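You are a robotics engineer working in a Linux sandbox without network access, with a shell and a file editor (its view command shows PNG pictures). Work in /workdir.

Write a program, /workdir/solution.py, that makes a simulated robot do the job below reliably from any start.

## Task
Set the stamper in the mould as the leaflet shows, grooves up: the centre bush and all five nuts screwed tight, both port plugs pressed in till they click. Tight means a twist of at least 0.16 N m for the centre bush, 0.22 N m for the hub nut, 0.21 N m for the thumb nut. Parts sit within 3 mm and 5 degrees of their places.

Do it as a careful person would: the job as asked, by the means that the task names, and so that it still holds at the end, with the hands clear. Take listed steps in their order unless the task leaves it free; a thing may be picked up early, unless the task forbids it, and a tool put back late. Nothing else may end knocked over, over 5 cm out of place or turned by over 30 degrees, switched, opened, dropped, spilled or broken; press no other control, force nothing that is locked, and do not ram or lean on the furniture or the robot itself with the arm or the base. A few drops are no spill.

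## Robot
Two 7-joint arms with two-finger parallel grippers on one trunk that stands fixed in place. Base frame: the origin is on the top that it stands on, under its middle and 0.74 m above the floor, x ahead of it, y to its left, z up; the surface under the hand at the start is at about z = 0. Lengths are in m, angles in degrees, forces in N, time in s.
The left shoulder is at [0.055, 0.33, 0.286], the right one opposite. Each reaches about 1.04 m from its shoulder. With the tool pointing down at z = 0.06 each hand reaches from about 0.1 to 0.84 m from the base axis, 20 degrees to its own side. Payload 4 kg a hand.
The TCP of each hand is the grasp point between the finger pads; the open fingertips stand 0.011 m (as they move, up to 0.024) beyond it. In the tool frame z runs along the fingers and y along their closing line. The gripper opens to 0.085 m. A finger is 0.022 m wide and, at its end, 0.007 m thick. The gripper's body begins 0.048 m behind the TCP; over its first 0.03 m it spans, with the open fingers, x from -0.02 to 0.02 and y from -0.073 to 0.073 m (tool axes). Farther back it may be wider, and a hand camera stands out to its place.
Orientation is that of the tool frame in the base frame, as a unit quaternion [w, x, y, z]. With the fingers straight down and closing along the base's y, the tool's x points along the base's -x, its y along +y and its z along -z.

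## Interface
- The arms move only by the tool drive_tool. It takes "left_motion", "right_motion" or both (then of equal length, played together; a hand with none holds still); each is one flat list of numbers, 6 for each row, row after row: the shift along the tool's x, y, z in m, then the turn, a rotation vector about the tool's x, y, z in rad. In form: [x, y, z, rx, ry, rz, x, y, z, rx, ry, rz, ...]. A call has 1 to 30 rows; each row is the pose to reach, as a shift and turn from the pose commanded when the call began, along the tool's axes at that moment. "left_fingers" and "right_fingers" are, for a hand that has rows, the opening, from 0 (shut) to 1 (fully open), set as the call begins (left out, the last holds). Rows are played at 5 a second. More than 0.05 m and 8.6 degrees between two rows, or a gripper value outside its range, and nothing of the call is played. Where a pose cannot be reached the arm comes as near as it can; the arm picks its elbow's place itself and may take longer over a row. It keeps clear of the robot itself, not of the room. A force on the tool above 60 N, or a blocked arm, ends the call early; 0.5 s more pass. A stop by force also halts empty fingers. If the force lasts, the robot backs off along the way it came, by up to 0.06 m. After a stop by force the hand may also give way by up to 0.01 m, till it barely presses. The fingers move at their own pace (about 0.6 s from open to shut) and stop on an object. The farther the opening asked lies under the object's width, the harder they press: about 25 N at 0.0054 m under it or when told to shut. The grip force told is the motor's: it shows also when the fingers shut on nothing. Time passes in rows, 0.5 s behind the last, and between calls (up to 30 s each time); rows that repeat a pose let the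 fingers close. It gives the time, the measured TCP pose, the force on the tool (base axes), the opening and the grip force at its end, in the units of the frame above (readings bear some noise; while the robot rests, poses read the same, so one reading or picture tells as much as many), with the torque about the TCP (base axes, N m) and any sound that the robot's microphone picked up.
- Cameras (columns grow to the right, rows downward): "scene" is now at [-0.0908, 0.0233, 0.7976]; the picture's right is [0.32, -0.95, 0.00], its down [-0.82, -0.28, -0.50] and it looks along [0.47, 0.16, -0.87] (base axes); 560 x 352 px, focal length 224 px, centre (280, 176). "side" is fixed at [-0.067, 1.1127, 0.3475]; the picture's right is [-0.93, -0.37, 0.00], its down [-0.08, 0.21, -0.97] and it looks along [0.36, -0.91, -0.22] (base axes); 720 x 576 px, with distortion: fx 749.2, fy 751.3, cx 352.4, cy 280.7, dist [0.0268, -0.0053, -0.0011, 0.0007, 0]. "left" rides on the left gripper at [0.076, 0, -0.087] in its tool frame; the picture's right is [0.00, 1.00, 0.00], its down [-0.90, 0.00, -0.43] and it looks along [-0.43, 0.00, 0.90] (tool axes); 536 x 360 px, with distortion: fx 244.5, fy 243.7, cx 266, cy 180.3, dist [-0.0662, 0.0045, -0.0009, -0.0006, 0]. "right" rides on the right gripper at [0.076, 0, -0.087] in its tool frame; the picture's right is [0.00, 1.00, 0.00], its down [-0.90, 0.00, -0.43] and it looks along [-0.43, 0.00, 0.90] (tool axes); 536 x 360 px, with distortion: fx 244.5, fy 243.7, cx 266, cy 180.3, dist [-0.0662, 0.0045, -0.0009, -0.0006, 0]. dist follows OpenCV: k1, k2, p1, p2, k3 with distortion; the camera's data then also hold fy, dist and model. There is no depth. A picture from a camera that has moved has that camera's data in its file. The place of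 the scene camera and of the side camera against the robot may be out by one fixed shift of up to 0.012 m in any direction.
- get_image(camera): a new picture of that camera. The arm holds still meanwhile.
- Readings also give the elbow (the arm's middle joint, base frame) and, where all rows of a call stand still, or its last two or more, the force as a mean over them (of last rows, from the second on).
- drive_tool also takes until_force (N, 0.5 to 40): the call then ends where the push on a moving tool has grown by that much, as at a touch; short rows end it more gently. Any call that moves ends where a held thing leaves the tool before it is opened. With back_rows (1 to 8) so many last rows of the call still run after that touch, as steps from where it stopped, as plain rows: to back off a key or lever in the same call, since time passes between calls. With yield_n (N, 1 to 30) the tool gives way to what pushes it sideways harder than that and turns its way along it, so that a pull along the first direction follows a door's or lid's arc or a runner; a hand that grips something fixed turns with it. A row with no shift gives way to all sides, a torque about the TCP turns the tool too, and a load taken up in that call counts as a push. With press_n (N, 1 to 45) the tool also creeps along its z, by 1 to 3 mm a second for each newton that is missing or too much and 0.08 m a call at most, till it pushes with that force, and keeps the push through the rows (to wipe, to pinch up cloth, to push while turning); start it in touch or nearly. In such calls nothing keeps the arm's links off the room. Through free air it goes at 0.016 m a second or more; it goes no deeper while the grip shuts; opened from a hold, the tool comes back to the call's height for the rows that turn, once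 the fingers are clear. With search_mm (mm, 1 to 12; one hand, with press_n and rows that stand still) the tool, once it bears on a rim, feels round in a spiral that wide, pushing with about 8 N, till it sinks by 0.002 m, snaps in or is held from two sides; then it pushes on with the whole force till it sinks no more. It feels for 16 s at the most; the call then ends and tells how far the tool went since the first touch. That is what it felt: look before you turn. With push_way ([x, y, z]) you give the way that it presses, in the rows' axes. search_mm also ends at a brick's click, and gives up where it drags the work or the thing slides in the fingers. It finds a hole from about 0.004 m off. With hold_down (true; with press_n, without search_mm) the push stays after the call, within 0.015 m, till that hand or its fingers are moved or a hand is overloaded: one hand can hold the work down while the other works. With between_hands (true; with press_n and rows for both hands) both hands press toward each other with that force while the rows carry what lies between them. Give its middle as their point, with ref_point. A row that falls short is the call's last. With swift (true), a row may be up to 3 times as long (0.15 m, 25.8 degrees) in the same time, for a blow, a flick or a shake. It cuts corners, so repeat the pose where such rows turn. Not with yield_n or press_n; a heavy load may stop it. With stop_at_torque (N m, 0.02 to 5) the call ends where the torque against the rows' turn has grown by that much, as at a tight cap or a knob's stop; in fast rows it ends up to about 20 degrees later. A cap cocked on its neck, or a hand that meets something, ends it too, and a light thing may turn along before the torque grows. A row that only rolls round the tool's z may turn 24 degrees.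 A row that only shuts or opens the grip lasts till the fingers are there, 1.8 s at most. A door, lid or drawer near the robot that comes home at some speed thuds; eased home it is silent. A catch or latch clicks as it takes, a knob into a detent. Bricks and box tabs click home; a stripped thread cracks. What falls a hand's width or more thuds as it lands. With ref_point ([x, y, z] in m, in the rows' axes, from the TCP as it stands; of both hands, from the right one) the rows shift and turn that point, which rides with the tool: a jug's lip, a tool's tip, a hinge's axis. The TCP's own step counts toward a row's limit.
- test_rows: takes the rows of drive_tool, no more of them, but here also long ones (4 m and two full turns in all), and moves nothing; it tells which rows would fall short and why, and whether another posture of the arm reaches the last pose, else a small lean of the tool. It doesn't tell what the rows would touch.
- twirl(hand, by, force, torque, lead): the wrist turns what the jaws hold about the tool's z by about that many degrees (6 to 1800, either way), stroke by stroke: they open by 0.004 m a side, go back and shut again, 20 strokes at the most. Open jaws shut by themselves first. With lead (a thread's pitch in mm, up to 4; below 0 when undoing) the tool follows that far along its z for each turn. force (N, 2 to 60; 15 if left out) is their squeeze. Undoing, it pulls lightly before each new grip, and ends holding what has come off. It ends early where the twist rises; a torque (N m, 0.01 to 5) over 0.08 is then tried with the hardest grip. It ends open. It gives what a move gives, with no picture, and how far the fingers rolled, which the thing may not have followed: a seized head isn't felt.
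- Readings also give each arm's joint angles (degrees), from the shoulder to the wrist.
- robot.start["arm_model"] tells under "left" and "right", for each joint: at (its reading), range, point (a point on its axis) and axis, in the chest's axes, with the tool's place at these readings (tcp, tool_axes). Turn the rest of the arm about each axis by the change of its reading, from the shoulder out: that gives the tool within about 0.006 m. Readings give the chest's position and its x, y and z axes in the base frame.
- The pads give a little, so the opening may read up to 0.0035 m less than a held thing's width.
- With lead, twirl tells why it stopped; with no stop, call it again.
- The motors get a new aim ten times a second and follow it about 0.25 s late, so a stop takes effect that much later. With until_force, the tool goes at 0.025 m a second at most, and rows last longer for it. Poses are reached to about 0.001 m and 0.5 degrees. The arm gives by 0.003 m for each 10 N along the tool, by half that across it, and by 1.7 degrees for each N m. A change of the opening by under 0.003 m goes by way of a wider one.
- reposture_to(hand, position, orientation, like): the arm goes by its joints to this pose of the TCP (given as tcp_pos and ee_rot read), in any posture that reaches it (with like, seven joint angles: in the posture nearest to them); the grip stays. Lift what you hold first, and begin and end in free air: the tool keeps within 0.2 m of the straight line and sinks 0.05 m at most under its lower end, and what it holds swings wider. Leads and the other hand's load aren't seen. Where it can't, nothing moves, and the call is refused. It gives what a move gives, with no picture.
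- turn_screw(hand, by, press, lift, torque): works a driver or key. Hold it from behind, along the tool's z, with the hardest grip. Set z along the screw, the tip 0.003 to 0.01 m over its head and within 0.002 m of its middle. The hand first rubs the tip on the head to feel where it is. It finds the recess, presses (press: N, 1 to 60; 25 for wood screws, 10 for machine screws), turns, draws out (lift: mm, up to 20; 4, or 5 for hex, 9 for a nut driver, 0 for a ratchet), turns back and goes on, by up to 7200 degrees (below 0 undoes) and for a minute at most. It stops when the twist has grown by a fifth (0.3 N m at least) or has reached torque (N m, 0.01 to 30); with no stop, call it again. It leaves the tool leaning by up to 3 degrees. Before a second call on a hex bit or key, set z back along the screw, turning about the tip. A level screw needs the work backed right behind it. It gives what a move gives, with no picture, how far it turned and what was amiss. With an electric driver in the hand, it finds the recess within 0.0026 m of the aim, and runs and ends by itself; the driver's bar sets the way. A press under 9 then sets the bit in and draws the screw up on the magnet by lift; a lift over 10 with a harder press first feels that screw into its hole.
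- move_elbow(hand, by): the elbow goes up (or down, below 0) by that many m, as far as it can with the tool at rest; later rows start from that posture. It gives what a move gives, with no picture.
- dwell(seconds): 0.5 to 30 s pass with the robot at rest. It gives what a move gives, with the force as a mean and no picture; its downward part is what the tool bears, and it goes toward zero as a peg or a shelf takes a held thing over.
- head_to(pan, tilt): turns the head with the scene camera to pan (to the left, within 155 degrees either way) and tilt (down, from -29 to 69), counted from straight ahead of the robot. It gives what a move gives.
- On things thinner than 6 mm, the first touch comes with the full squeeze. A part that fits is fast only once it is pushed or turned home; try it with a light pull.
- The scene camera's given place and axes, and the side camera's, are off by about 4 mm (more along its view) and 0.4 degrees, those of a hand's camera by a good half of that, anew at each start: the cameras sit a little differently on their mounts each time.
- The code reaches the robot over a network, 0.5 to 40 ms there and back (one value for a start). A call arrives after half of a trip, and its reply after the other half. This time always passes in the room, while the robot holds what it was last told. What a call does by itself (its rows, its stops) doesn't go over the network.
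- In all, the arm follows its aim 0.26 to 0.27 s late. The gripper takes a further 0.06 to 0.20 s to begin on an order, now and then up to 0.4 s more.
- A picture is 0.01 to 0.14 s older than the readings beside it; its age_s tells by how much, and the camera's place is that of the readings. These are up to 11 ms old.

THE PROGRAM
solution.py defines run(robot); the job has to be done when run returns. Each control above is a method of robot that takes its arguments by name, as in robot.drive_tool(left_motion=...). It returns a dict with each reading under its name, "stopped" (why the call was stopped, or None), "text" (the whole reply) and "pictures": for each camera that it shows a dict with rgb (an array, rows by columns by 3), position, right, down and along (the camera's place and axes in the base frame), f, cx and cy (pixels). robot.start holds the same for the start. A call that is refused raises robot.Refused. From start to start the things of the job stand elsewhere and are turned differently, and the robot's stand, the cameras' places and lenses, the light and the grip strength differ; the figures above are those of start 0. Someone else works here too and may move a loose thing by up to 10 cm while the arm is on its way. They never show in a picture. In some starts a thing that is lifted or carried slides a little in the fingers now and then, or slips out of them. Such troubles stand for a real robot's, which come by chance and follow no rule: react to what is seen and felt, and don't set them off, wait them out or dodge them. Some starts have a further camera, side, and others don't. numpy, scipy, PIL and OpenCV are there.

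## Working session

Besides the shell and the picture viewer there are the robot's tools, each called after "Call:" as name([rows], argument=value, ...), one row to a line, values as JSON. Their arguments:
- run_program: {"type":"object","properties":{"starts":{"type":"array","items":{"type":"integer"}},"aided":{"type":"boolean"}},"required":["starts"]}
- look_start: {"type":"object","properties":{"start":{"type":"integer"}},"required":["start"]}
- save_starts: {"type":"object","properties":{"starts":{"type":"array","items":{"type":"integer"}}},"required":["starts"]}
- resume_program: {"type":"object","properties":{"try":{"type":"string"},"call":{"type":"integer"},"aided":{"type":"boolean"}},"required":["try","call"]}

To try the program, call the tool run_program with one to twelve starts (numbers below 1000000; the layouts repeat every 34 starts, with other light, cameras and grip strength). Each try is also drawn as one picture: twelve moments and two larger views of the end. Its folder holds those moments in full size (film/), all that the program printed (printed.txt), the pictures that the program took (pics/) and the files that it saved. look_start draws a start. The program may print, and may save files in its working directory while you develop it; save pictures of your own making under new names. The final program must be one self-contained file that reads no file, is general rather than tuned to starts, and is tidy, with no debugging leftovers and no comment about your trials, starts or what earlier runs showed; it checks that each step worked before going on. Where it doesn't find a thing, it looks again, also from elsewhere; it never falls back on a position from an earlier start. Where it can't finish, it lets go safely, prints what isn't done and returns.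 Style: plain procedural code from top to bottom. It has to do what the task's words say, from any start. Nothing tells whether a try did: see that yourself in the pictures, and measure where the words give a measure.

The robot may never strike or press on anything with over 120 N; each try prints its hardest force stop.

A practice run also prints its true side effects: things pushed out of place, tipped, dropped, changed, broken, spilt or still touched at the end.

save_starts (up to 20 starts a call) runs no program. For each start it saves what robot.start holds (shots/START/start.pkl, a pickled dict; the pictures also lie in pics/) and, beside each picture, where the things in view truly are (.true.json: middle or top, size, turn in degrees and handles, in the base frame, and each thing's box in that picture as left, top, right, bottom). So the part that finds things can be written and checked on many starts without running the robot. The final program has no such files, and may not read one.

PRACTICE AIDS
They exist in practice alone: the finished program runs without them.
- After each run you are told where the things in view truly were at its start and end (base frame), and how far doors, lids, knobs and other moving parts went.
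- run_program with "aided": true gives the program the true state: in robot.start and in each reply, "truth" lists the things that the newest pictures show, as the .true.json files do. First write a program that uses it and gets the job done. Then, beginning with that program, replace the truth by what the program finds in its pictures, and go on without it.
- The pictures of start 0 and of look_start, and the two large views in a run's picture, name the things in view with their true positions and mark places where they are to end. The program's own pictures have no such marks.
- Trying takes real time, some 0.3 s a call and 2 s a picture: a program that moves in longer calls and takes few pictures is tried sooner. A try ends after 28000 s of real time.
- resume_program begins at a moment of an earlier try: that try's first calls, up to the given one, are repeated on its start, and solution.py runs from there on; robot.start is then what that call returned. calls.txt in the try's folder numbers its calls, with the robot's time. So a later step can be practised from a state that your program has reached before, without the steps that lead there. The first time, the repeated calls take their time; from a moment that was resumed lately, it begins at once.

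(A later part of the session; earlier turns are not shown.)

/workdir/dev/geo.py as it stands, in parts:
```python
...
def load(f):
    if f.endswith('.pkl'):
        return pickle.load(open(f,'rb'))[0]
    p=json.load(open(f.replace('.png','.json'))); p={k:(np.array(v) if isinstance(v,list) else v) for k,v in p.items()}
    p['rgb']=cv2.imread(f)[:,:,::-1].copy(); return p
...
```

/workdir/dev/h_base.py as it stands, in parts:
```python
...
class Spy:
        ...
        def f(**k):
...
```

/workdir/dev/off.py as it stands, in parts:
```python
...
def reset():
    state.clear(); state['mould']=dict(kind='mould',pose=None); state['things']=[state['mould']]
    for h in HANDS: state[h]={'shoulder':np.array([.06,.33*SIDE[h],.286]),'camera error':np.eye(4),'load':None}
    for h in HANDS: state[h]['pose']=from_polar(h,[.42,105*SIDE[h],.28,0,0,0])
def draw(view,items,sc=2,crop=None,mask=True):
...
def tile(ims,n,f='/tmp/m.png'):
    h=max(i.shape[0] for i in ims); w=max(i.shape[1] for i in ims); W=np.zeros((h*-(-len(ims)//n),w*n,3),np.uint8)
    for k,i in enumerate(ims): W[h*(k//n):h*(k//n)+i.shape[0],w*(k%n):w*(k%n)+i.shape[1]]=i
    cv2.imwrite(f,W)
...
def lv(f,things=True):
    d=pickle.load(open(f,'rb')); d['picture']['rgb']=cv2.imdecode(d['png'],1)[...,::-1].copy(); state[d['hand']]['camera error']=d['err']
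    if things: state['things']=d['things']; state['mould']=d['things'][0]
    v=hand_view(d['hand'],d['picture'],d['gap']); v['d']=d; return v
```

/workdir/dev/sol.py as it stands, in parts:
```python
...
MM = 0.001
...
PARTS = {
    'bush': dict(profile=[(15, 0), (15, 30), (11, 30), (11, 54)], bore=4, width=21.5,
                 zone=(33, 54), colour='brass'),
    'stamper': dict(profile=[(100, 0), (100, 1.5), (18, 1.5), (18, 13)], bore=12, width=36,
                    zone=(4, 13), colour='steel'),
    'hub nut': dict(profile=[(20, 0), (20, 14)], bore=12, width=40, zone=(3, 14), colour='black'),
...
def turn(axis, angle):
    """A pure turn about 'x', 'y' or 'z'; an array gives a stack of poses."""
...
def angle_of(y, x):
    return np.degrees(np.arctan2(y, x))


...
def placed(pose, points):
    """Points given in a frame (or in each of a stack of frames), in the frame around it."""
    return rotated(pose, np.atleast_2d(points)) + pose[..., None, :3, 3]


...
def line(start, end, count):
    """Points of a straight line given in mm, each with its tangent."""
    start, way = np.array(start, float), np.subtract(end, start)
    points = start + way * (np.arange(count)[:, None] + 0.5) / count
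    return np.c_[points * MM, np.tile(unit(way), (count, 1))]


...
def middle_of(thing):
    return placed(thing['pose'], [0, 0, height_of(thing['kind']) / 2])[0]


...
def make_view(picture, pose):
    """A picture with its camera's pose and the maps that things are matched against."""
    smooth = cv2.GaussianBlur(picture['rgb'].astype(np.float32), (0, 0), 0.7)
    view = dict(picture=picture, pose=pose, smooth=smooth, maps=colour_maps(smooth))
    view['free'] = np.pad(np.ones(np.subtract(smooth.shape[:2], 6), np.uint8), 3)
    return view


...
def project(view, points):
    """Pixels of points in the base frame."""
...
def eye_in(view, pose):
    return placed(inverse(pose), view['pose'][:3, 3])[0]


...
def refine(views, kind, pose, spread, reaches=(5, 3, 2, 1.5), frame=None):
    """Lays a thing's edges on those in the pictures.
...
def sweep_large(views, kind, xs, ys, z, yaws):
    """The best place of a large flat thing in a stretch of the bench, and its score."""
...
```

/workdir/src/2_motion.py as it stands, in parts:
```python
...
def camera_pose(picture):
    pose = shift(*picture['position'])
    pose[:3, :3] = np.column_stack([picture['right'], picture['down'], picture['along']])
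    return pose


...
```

```bash
cd /workdir; for s in 1 0 2 15; do echo == $s; cut -c1-260 runs/016_start$s/log.txt; done
```

```text
== 1
  12    7 parked [array([-0.3,  0.1, -0.1]), array([-0.2,  0.3,  0.1])]
  51   33 True [359.3  29.6   0. ] tilt 0.0 yaw -0.0
  55   36 red plug right [  0.4 -14.4   0.   86.4   0.   -0. ] joints [  8.   29.6  30.8 121.  -25.8  35.8 112.9] T=[ 414. -421.   17.] yaw -57.0 tilt 0 #34
  55   36 moved [0. 0. 0.]
  58   38 grip p=[ 414.6 -420.3   39.1] F=[ 0.6 -0.4  1.1] M=[-1.  1. -2.] gap=21.3 g=35.0 T=[ 414. -421.   17.] yaw -57.0 tilt 0 #37
  59   39 lift p=[ 414.2 -420.2   89.5] F=[ 0.6 -1.  -0.3] M=[-1.  2. -1.] gap=21.3 g=34.9 T=[ 414. -421.   67.] yaw -57.0 tilt 0 #39
  59   39 [5.1 inf inf inf inf inf]
  70   46 True
  70   48 photo 44 T=[ 360. -118.  198.] yaw 141.0 tilt 0 #45 p=[ 360.  -119.2  220.1] F=[-0.1  0.2  0.3] M=[-1. -1. -1.] gap=21.3 g=34.8
  82   57 over [ 0.2  0.2 18.8] T=[314. 166.  52.] yaw 168.0 tilt 0 #52
  82   59    ! #53 stopped in row 9 (right hand): TOUCH
  84   59 down [ 0.3 -0.9  3.1] p=[314.8 163.8  58.3] F=[-2.5  0.4  1.1] M=[3. 5. 1.] gap=21.3 g=34.7 T=[314. 165.  36.] yaw 168.0 tilt 0 #54
  86   61 open T=[314. 165.  36.] yaw 168.0 tilt 1 #56
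  87   62 left T=[314. 165.  36.] yaw 168.0 tilt 1 #58
  99   70 pillar left [ 0.3 37.4  0.1 -1.4  0.  -0. ] joints [-20.2   7.1  19.1 134.3  -3.5  39.1   5.9] T=[259. 482.  53.] yaw 81.0 tilt 0 #64
  99   70 moved [0. 0. 0.]
 103   72 grip p=[257.9 482.6  78.1] F=[-0.1  0.4  0. ] M=[ 3. -2.  2.] gap=21.4 g=35.0 T=[258. 483.  53.] yaw 81.0 tilt 0 #67
 104   75 lift p=[258.2 482.4 127.9] F=[-0.5 -0.3 -2.7] M=[-1.  2. -1.] gap=21.4 g=35.1 T=[258. 483. 103.] yaw 81.0 tilt 0 #69
 104   75 [5.1 inf inf inf inf inf]
 113   81 True
 113   83 photo 74 T=[357. 120. 194.] yaw 135.0 tilt 0 #75 p=[357.8 120.  218.8] F=[-0.9  0.4 -0.9] M=[5. 2. 0.] gap=21.4 g=34.5
 121   90 over [-0.2  0.1 24.3] T=[444. 165.  80.] yaw 144.0 tilt 0 #81
 124   92 down [ 0.7 -0.8 -0.8] p=[445.1 163.7  80.1] F=[-1.3  1.   0.1] M=[0. 5. 2.] gap=21.4 g=35.1 T=[445. 164.  55.] yaw 144.0 tilt 1 #83
 126   94 open T=[445. 165.  55.] yaw 144.0 tilt 0 #85
 127   95 left T=[445. 165.  55.] yaw 144.0 tilt 0 #87
 127   95 {'get_image': [27, 17.710076093673706], 'test_rows': [20, 3.1800537109375], 'drive_tool': [38, 69.91570138931274], 'move_elbow': [2, 2.6822071075439453]}
== 0
  11    7 parked [array([-0.3, -0.4,  0. ]), array([-0.6, -0.1,  0.4])]
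  53   34 True [359.  230.8   0. ] tilt 0.0 yaw 0.2
  56   36 bush right [ 0.7 75.7  0.1 44.3 16.  -0. ] joints [ 70.3  69.9 -30.3  24.9  18.3  75.8  38.7] T=[189. 428.  53.] yaw 146.0 tilt 0 #35
  56   36 moved [0. 0. 0.]
  59   39 grip p=[191.2 425.6  85.6] F=[-0.5 -0.9  0.6] M=[-1.  4. -1.] gap=21.3 g=24.6 T=[189. 429.  53.] yaw 142.0 tilt 0 #38
  61   41 lift p=[190.5 424.9 135.3] F=[-0.8 -1.1 -2.3] M=[ 5. -1. -2.] gap=21.3 g=25.0 T=[188. 428. 103.] yaw 142.0 tilt 0 #40
  61   41 [5.1 inf inf inf inf inf]
  72   52 True
  72   53 photo 45 T=[ 359. -115.  188.] yaw -67.0 tilt 16 #46 p=[ 359.2 -119.6  220.4] F=[ 0.3  0.5 -3.3] M=[ 2. -1.  2.] gap=21.3 g=24.3
  83   64 over [-0.  -0.6 32.6] T=[359. 229.  92.] yaw -40.0 tilt 0 #52
  86   68 down [0.1 0.2 0.2] p=[357.5 234.   92.5] F=[-0.7 -1.7  2.5] M=[-8.  5. -2.] gap=21.3 g=24.8 T=[359. 230.  60.] yaw -40.0 tilt 0 #54
  87   70 open T=[359. 230.  60.] yaw -40.0 tilt 0 #56
  89   71 left T=[359. 230.  60.] yaw -40.0 tilt 0 #58
 101   78 pin left [ 0.2 51.6  0.1 -3.6  0.  -0. ] joints [-47.5   8.7   4.5 137.5  -1.2  33.8   5. ] T=[209. 518.  42.] yaw 78.0 tilt 0 #64
 101   78 moved [0. 0. 0.]
 105   81 grip p=[209.2 518.2  78.6] F=[-0.5  0.2  0.5] M=[-1.  2.  2.] gap=7.2 g=25.1 T=[209. 518.  42.] yaw 78.0 tilt 0 #67
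 106   83 lift p=[209.4 517.5 127.8] F=[-0.9 -0.4 -0.8] M=[-1.  2. -1.] gap=7.2 g=25.0 T=[209. 517.  91.] yaw 78.0 tilt 0 #69
 106   83 [5.2 inf inf inf inf inf]
 116   90 True
 116   92 photo 74 T=[359. 120. 184.] yaw 119.0 tilt 0 #75 p=[359.6 120.2 221.2] F=[ 0.8  1.2 -1.1] M=[3. 1. 0.] gap=7.2 g=24.8
 125  100 over [-0.8 -0.1 50.4] T=[358. 230. 133.] yaw 132.0 tilt 0 #81
 130  105 down [ 0.3 -0.2 -2.2] p=[359.3 230.5 117.2] F=[ 0.4 -0.3 -0.3] M=[-1.  1. -2.] gap=7.2 g=24.8 T=[359. 230.  81.] yaw 132.0 tilt 0 #83
 131  106 open T=[359. 230.  66.] yaw 130.0 tilt 0 #85
 133  108 left T=[359. 230.  66.] yaw 130.0 tilt 0 #87
 133  108 {'get_image': [27, 18.130698680877686], 'test_rows': [20, 4.227817058563232], 'drive_tool': [38, 81.9307930469513], 'move_elbow': [2, 2.112137794494629]}
== 2
  17   11 parked [array([ 0.8, -0.7,  0. ]), array([ 0.5, -0.6,  0.2])]
  55   37 True [ 358.6 -168.9    0. ] tilt 0.0 yaw 0.1
  59   39 sleeve right [  0.5  78.    0.1 114.    0.   -0. ] joints [ 47.4  60.4 -65.2  80.9  55.6  73.9  75.4] T=[173. 199.  42.] yaw 112.0 tilt 0 #34
  59   39 moved [0.  0.  0.5]
  62   42 grip p=[173.8 199.3  60.9] F=[ 0.2 -0.1  0.8] M=[ 4. -1.  0.] gap=17.8 g=39.6 T=[173. 198.  42.] yaw 112.0 tilt 0 #37
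  63   44 lift p=[171.8 199.1 112.1] F=[-1.4 -0.6 -1.1] M=[-1.  1.  2.] gap=17.8 g=39.5 T=[171. 198.  93.] yaw 112.0 tilt 0 #39
  63   44 [5.1 inf inf inf inf inf]
  80   56 True
  80   58 photo 46 T=[ 360. -121.  201.] yaw -170.0 tilt 0 #47 p=[ 359.6 -119.2  220.2] F=[ 0.5 -0.3 -1.1] M=[ 2.  2. -2.] gap=17.8 g=40.4
  85   64 photo2 50 T=[ 361. -120.  201.] yaw -80.0 tilt 0 #51
  94   72 over [ 0.3  0.8 60.1] T=[443. -87. 105.] yaw -83.0 tilt 0 #57
  99   77 down [-0.5 -0.3 -1. ] p=[440.  -87.1  63.3] F=[-2.4  1.3 -0.1] M=[6. 4. 0.] gap=16.9 g=39.7 T=[442. -88.  44.] yaw -68.0 tilt 1 #59
 100   78 open T=[441. -88.  44.] yaw -68.0 tilt 0 #61
 102   80 left T=[441. -88.  44.] yaw -68.0 tilt 0 #63
 118   88 thumb nut left [  0.7 -76.2   0.1   4.2   8.   -0. ] joints [ 83.1  66.2  25.8  36.4 -24.4  72.3   4.2] T=[ 239. -387.   34.] yaw 91.0 tilt 0 #69
 118   88 moved [0. 0. 0.]
 121   91 grip p=[ 239.6 -384.7   53.1] F=[-0.7  0.1 -0.3] M=[ 0.  0. -3.] gap=26.0 g=39.6 T=[ 240. -386.   34.] yaw 85.0 tilt 1 #72
 123   93 lift p=[ 240.7 -385.1  102.8] F=[1.2 0.6 0.6] M=[-1.  2.  1.] gap=26.0 g=39.8 T=[ 242. -386.   84.] yaw 85.0 tilt 1 #74
 123   93 [5.1 inf inf inf inf inf]
 134  103 True
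 134  105 photo 79 T=[360. 116. 200.] yaw -114.0 tilt 9 #80 p=[359.2 119.7 219. ] F=[-0.4 -0.6 -0.6] M=[ 2. -1. -2.] gap=26.0 g=40.2
 144  116 over [-0.2 -0.3  9. ] T=[ 440. -252.   97.] yaw 174.0 tilt 1 #86
 146  119 down [ 0.9 -0.  -1.4] p=[ 440.1 -251.3  105.7] F=[-0.2 -2.8 -0.4] M=[ 0. -6. -1.] gap=26.0 g=39.3 T=[ 441. -252.   87.] yaw 174.0 tilt 0 #88
 147  120 open T=[ 441. -252.   87.] yaw 174.0 tilt 0 #90
 149  122 left T=[ 441. -252.   87.] yaw 174.0 tilt 0 #92
 149  122 {'get_image': [29, 18.65095806121826], 'test_rows': [20, 4.665525436401367], 'drive_tool': [42, 95.19992232322693], 'move_elbow': [1, 1.6736295223236084]}
== 15
  17   10 parked [array([ 1. , -0.1,  0.2]), array([ 0.8, -0.8, -0.1])]
  54   34 True [ 358.5 -169.5    0. ] tilt 0.0 yaw -0.1
  60   37 hub nut right [  0.3 -32.6   0.1  68.6   0.   -0. ] joints [-36.3  19.3  -4.5 135.3   3.4  25.6  65.1] T=[ 288. -476.   33.] yaw -92.0 tilt 0 #35
  60   37 moved [0. 0. 0.]
  63   40 grip p=[ 287.9 -476.5   51.9] F=[ 1.2 -0.5  0.3] M=[-1.  4.  0.] gap=39.5 g=21.0 T=[ 289. -477.   33.] yaw -93.0 tilt 0 #38
  65   42 lift p=[ 287.8 -476.4  101.5] F=[-0.3  0.4 -1.8] M=[0. 0. 2.] gap=39.5 g=22.0 T=[ 289. -477.   83.] yaw -93.0 tilt 0 #40
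  65   42 [5.1 inf inf inf inf inf]
  74   49 True
  74   51 photo 45 T=[ 359. -122.  200.] yaw 141.0 tilt 0 #46 p=[ 358.7 -120.7  219. ] F=[-0.8 -0.4 -1. ] M=[ 2. -1. -1.] gap=39.5 g=21.7
  80   56 photo2 49 T=[ 361. -120.  200.] yaw -129.0 tilt 0 #50
  88   64 over [ 0.8  0.3 11.5] T=[ 360. -120.   76.] yaw -133.0 tilt 0 #56
  88   66    ! #57 stopped in row 7 (right hand): TOUCH
  90   66 down [0.  0.6 0. ] p=[ 358.5 -118.9   83.6] F=[-0.3  0.5  0.1] M=[ 0. -2. -4.] gap=39.5 g=21.7 T=[ 359. -120.   65.] yaw -133.0 tilt 0 #58
  91   68 open T=[ 359. -120.   65.] yaw -133.0 tilt 0 #60
  93   69 left T=[ 359. -120.   65.] yaw -133.0 tilt 0 #62
  96   72 stamper right [  0.7  50.    0.1 -38.    0.   -0. ] joints [ 55.   58.2  14.2  49.4 -12.5  73.8 -32. ] T=[482. 173.  51.] yaw 86.0 tilt 0 #65
  96   72 moved [0.  0.  0.5]
  99   75 grip p=[482.1 172.9  70.7] F=[ 0.5 -0.4  0.7] M=[-5. -2.  4.] gap=34.6 g=21.4 T=[482. 172.  51.] yaw 86.0 tilt 0 #68
 101   77 lift p=[482.8 172.6 121.6] F=[ 0.5  0.4 -0.4] M=[ 3.  0. -1.] gap=34.6 g=22.3 T=[483. 172. 101.] yaw 86.0 tilt 0 #70
 101   77 [4.7 inf inf inf inf inf]
 101   79    ! #72 heard: thud | stopped in row 9 (right hand): the held thing left the tool =M
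 108   82 True
 108   84 photo 76 T=[488.  87.  37.] yaw 80.0 tilt 18 #77 p=[455.7  63.5 194. ] F=[-1.1 -2.4  1.3] M=[22. -4. 17.] gap=0.0 g=17.9
 117   89 over [-1.6  1.2 10.2] T=[488.  87.  37.] yaw 80.0 tilt 18 #83
 119   91 down [-0.7  1.7 -1.8] p=[ 357.7 -167.8   97.2] F=[ 0.2 -0.2  0.1] M=[1. 3. 1.] gap=0.0 g=17.5 T=[488.  87.  37.] yaw 80.0 tilt 18 #85
 120   92 open T=[488.  87.  37.] yaw 80.0 tilt 18 #87
 122   93 left T=[488.  87.  37.] yaw 80.0 tilt 18 #89
 122   93 {'get_image': [30, 19.345147609710693], 'test_rows': [19, 3.061171531677246], 'drive_tool': [39, 68.56645154953003], 'move_elbow': [1, 1.07735276222229]}
```

```bash
cd /workdir; cat > /tmp/a.py <<'E'
import sys; sys.path.insert(0,'/workdir/dev')
from off import *
ims=[]
for s,n in ((1,44),(1,74),(0,45),(0,74),(2,46),(2,50),(2,79),(15,45),(15,49)):
    v=lv(f'runs/016_start{s}/v{n:04d}.pkl'); w=lv(f'runs/016_start{s}/v{n+1:04d}.pkl'); L=w['d']['load']
    P=w['tool']@L['in hand']; c=project(v,middle_of(dict(kind=L['kind'],pose=P)))
    ims.append(draw(v,[],sc=3,crop=(c,75),mask=False))
tile(ims,3)
E
python3 /tmp/a.py
```

```text
(no output)
```

View /tmp/m.png

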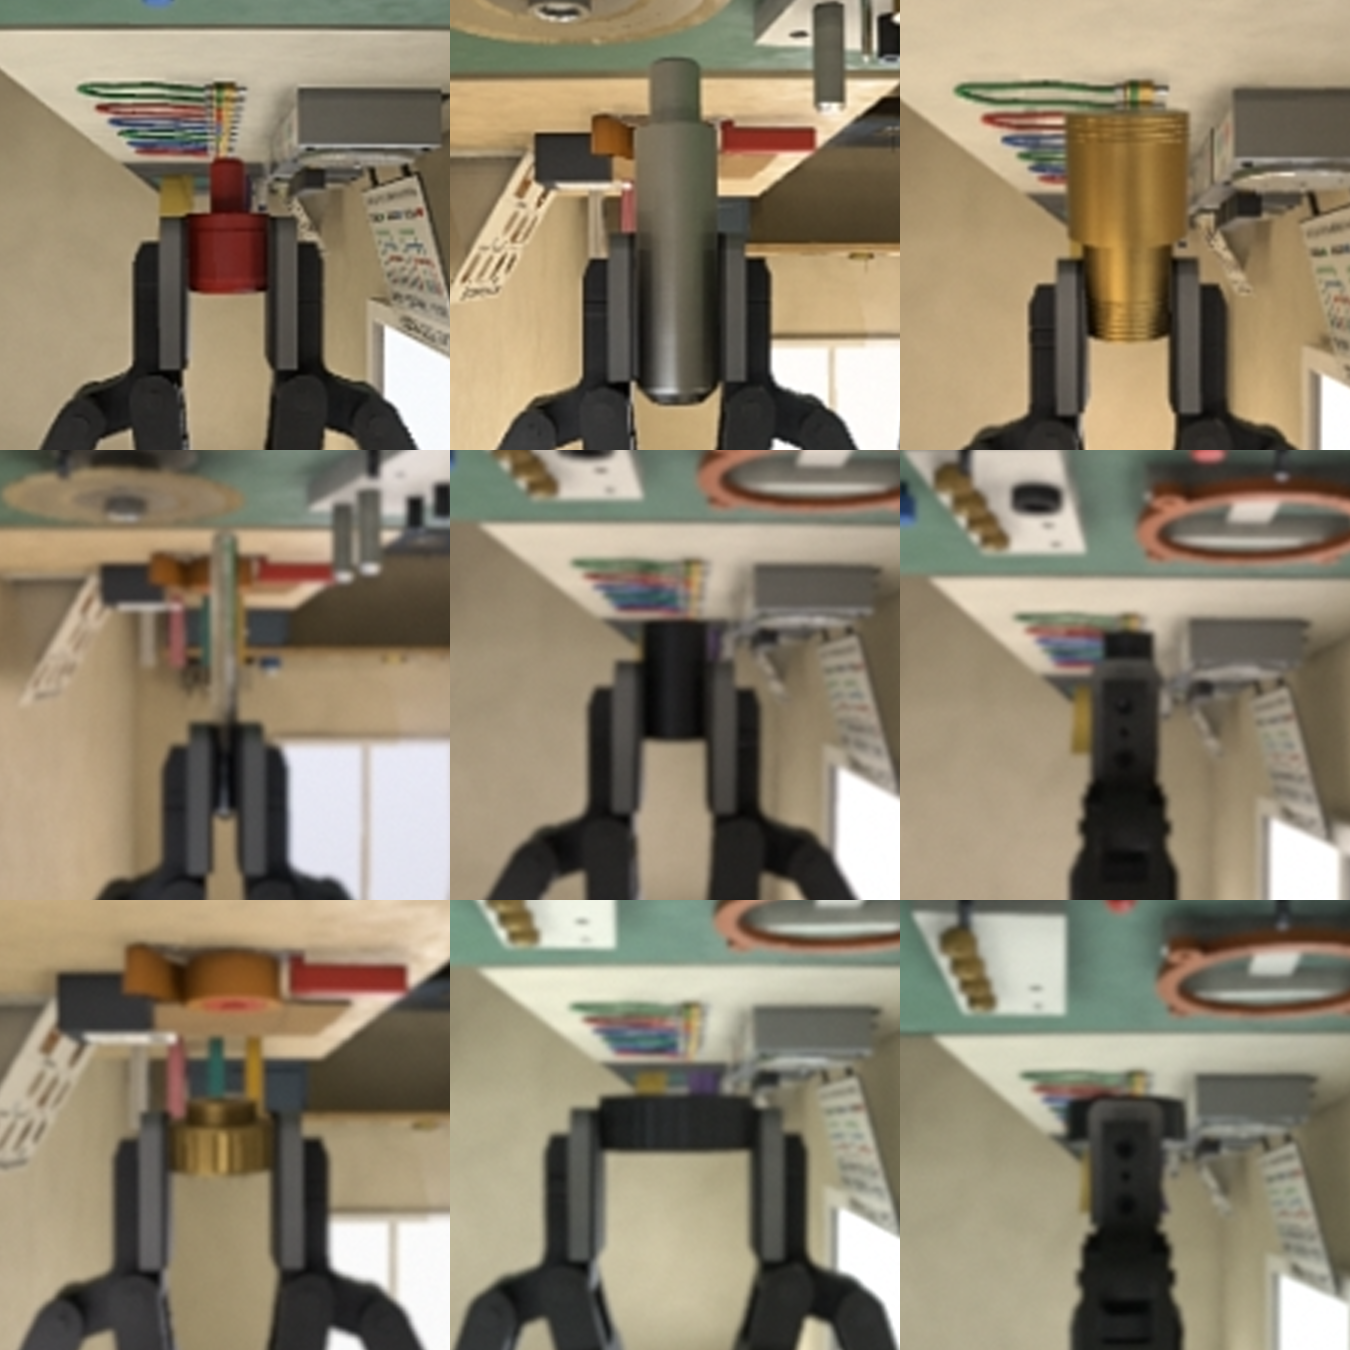

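```bash
cd /workdir; cat > /tmp/a.py <<'E'
import sys; sys.path.insert(0,'/workdir/dev')
from off import *
ims=[]
for s,n in ((1,44),(1,74),(0,45),(0,74),(2,46),(2,79),(15,45)):
    v=lv(f'runs/016_start{s}/v{n:04d}.pkl'); w=lv(f'runs/016_start{s}/v{n+1:04d}.pkl'); L=w['d']['load']; k=L['kind']
    P=w['tool']@L['in hand']; e=eye_in(v,P); P=P@turn('z',angle_of(e[1],e[0]))
    S=8; ys=np.arange(-24,24,1/S); zs=np.arange(96,-6,-1/S); Y,Z=np.meshgrid(ys,zs)
    px=project(v,placed(P,np.c_[0*Y.ravel(),Y.ravel(),Z.ravel()]*MM)).reshape(Y.shape+(2,)).astype(np.float32)
    im=cv2.remap(v['picture']['rgb'][...,::-1].copy(),px[...,0],px[...,1],cv2.INTER_CUBIC)
    im=(255*(im/255)**0.7).astype(np.uint8)
    for z in range(0,96,10): cv2.line(im,(0,(96-z)*S),(30,(96-z)*S),(255,0,0),1); cv2.putText(im,str(z),(0,(96-z)*S-2),0,.4,(255,0,0))
    for sg in(1,-1):
        pts=np.array([((24+sg*r)*S,(96-z)*S) for r,z in PARTS[k]['profile']],np.int32); cv2.polylines(im,[pts],False,(0,255,0),1)
    ims.append(im)
tile(ims,4)
E
python3 /tmp/a.py
```

```text
(no output)
```

View /tmp/m.png

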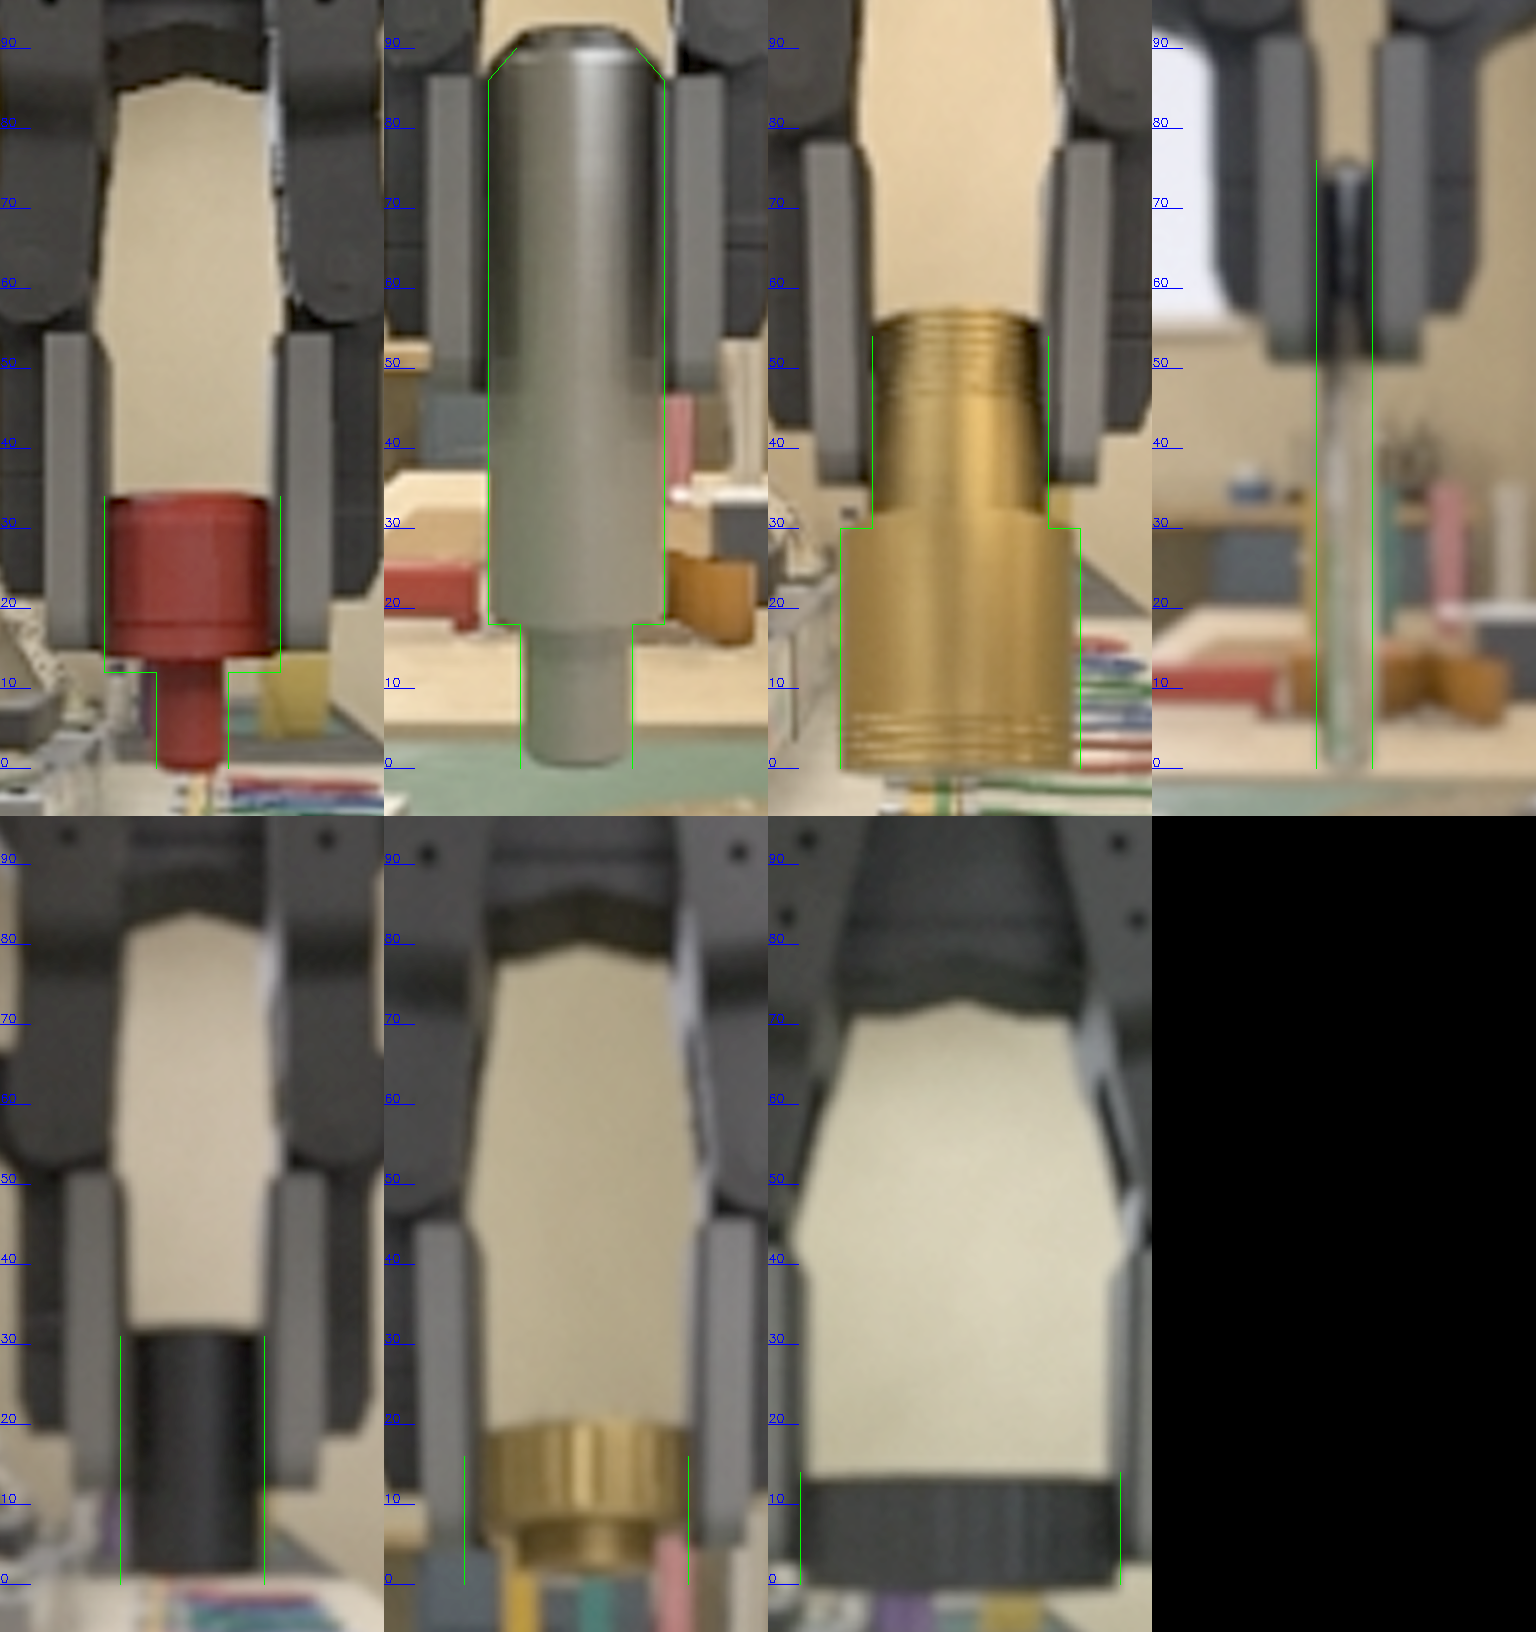

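```bash
cd /workdir
ls runs/016_start15/film | head -20; python3 - <<'E'
import cv2,glob,numpy as np
a=cv2.imread(sorted(glob.glob('runs/016_start15/film/*'))[-1]); b=cv2.imread('shots/2/pics/'+[f for f in sorted(__import__('os').listdir('shots/2/pics')) if f.endswith('scene.png')][0])
print(a.shape,b.shape)
b=cv2.resize(b,None,fx=2,fy=2,interpolation=cv2.INTER_CUBIC); a=cv2.resize(a,(b.shape[1],a.shape[0]*b.shape[1]//a.shape[1]))
cv2.imwrite('/tmp/m.png',np.vstack([a,b]))
E
```

```text
00_0s.png
01_17s.png
02_26s.png
03_32s.png
04_46s.png
05_60s.png
06_75s.png
07_85s.png
08_96s.png
09_101s.png
10_116s.png
11_122s.png
(400, 640, 3) (352, 560, 3)
```

View /tmp/m.png

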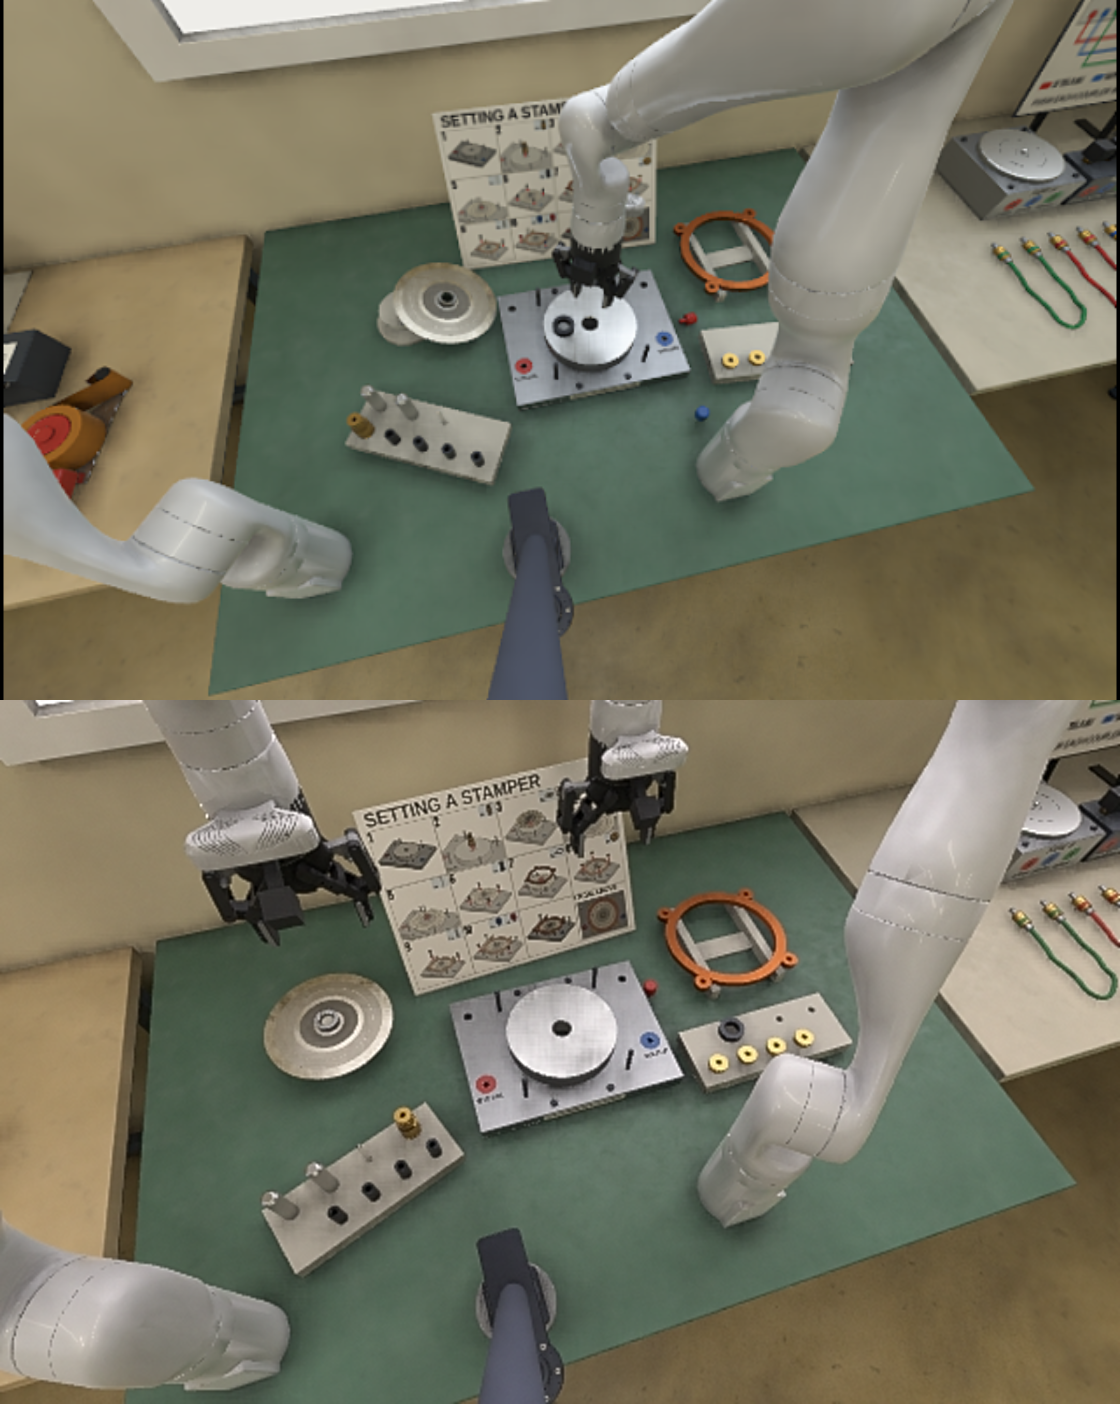

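```bash
cd /workdir; cat dev/geo.py dev/t2.py | cut -c1-260; cat > /tmp/a.py <<'E'
import sys; sys.path.insert(0,'/workdir/dev')
from off import *
ims=[]
for s in range(0,34,2):
    r=pickle.load(open(f'shots/{s}/start.pkl','rb')); p=r['pictures']['scene']; v=make_view(p,camera_pose(p)); reset()
    M,_=sweep_large([v],'mould',(.28,.4),(-.3,.3),0,[0]); M,_,_=refine([v],'mould',M,(10,10,0,0,0,4),(3,2,1.5))
    X,Y=np.meshgrid(np.arange(400,80,-2.),np.arange(400,-400,-2.),indexing='ij')
    px=project(v,placed(M,np.c_[X.ravel(),Y.ravel(),0*X.ravel()]*MM)).reshape(X.shape+(2,)).astype(np.float32)
    im=cv2.remap(p['rgb'][...,::-1].copy(),px[...,0],px[...,1],cv2.INTER_LINEAR)
    for y in(-250,250): cv2.line(im,((400-y)//2,0),((400-y)//2,160),(255,0,0))
    cv2.line(im,(0,125),(400,125),(255,0,0)); ims.append(im)
tile(ims,3)
E
python3 /tmp/a.py
```

```text
import numpy as np, cv2, pickle, json
def load(f):
    if f.endswith('.pkl'):
        return pickle.load(open(f,'rb'))[0]
    p=json.load(open(f.replace('.png','.json'))); p={k:(np.array(v) if isinstance(v,list) else v) for k,v in p.items()}
    p['rgb']=cv2.imread(f)[:,:,::-1].copy(); return p
def KD(p): return np.array([[p['f'],0,p['cx']],[0,p.get('fy',p['f']),p['cy']],[0,0,1.]]), np.array(p.get('dist',np.zeros(5)),float)
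def Rc(p): return np.array([p['right'],p['down'],p['along']]).T
def ray(p,uv):
    K,D=KD(p); n=cv2.undistortPoints(np.array(uv,float).reshape(-1,1,2),K,D).reshape(-1,2)
    d=np.c_[n,np.ones(len(n))]@Rc(p).T; return d/np.linalg.norm(d,axis=1)[:,None]
def onz(p,uv,z):
    d=ray(p,uv); return p['position']+d*((z-p['position'][2])/d[:,2])[:,None]
def proj(p,X):
    K,D=KD(p); c=(np.array(X,float).reshape(-1,3)-p['position'])@Rc(p)
    return cv2.projectPoints(c,np.zeros(3),np.zeros(3),K,D)[0].reshape(-1,2)
def tri(obs):
    A=np.zeros((3,3));b=np.zeros(3)
    for p,uv in obs:
        d=ray(p,uv)[0]; M=np.eye(3)-np.outer(d,d); A+=M; b+=M@p['position']
    X=np.linalg.solve(A,b); return X,[np.round(proj(p,X)[0]-uv,1) for p,uv in obs]
from off import *
NAMES={'bush':'centre bush','stamper':'nickel stamper','hub nut':'hub nut','pin':'centre pin','sleeve':'spacer sleeve','ring':'clamp ring','thumb nut':'thumb nut','pillar':'guide pillar','red plug':'red port plug'}
for s in map(int,sys.argv[1:]):
    reset(); st=pickle.load(open(f'/workdir/shots/{s}/start.pkl','rb')); T=json.load(open(f'/workdir/shots/{s}/pics/000_scene.true.json'))['things']
    p=st['pictures']['scene']; v=make_view(p,camera_pose(p)); M,sc=sweep_large([v],'mould',(.2,.6),(-.55,.55),0,np.arange(-24,25,8)); M,f,_=refine([v],'mould',M,(10,10,0,0,0,4),(3,2,1.5))
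    M=shift(round((M[0,3]-.015)/.05)*.05+.01,round((M[1,3]-.03)/.1)*.1+.03); state['mould']['pose']=M; P={}
    for t in T:
        k=[a for a,b in NAMES.items() if b==t['name']][0]; c=t['centre']
        th=dict(kind=k,pose=shift(*c)@turn('z',t['yaw'])@turn('y',t['tilt'])@shift(z=-height_of(k)/2)); state['things'].append(th); P.setdefault(k,[]).append(th)
    state['things']+=[dict(kind='sleeve tray',pose=P['sleeve'][1]['pose']@shift(0,-.025,-.0265)),dict(kind='nut tray',pose=P['thumb nut'][2]['pose']@shift(0,-.025,-.026))]
    at=lambda x,y,z: M@shift(x*MM,y*MM,z*MM); o=f'{s} {M[:2,3]} {sc:.2f} {f:.2f}'; t0=time.time()
    for h in HANDS: state[h]['parked']=h=='right'
    J=[('bush',0,at(0,0,33)),('stamper',0,at(0,0,58)),('hub nut',0,at(0,0,76)),('pin',0,at(0,0,38))]+[('sleeve',i,at(*STUDS[i],28)) for i in range(4)]+[('ring',0,at(0,0,59.5))]+[('thumb nut',i,at(*STUDS[i],79)) for i in range(4)]+[('pillar',i,at(*PILLAR_HOLES[
    for k,i,seat in J:
        part=P[k][i]; r='NONE'
        for n,(h,pick,place) in enumerate(plans(part,like_poses(k,seat))):
            part['in hand']=inverse(pick)@part['pose']
            if next(routes(h,above(pick,.04),above(place,.05),PARTS[k]['width']*MM,part),None) is None or next(routes(h,state[h]['pose'],above(pick,.05),open_gap(k)),None) is None: continue
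            r=f"{h[0]}{to_polar(h,pick)[4]:.0f}"+(f'/{n}' if n else ''); state[h].update(pose=above(place,.06),parked=False); state[OTHER[h]].update(parked=True,pose=from_polar(OTHER[h],[.42,-105*SIDE[h],.28,0,0,0])); break
        o+=f' {k[:3] if i==0 else ""}:{r}'.replace('-0','0'); part['pose']=seat if 'nut' not in k else above(seat,-.007)
    print(o,round(time.time()-t0))
```

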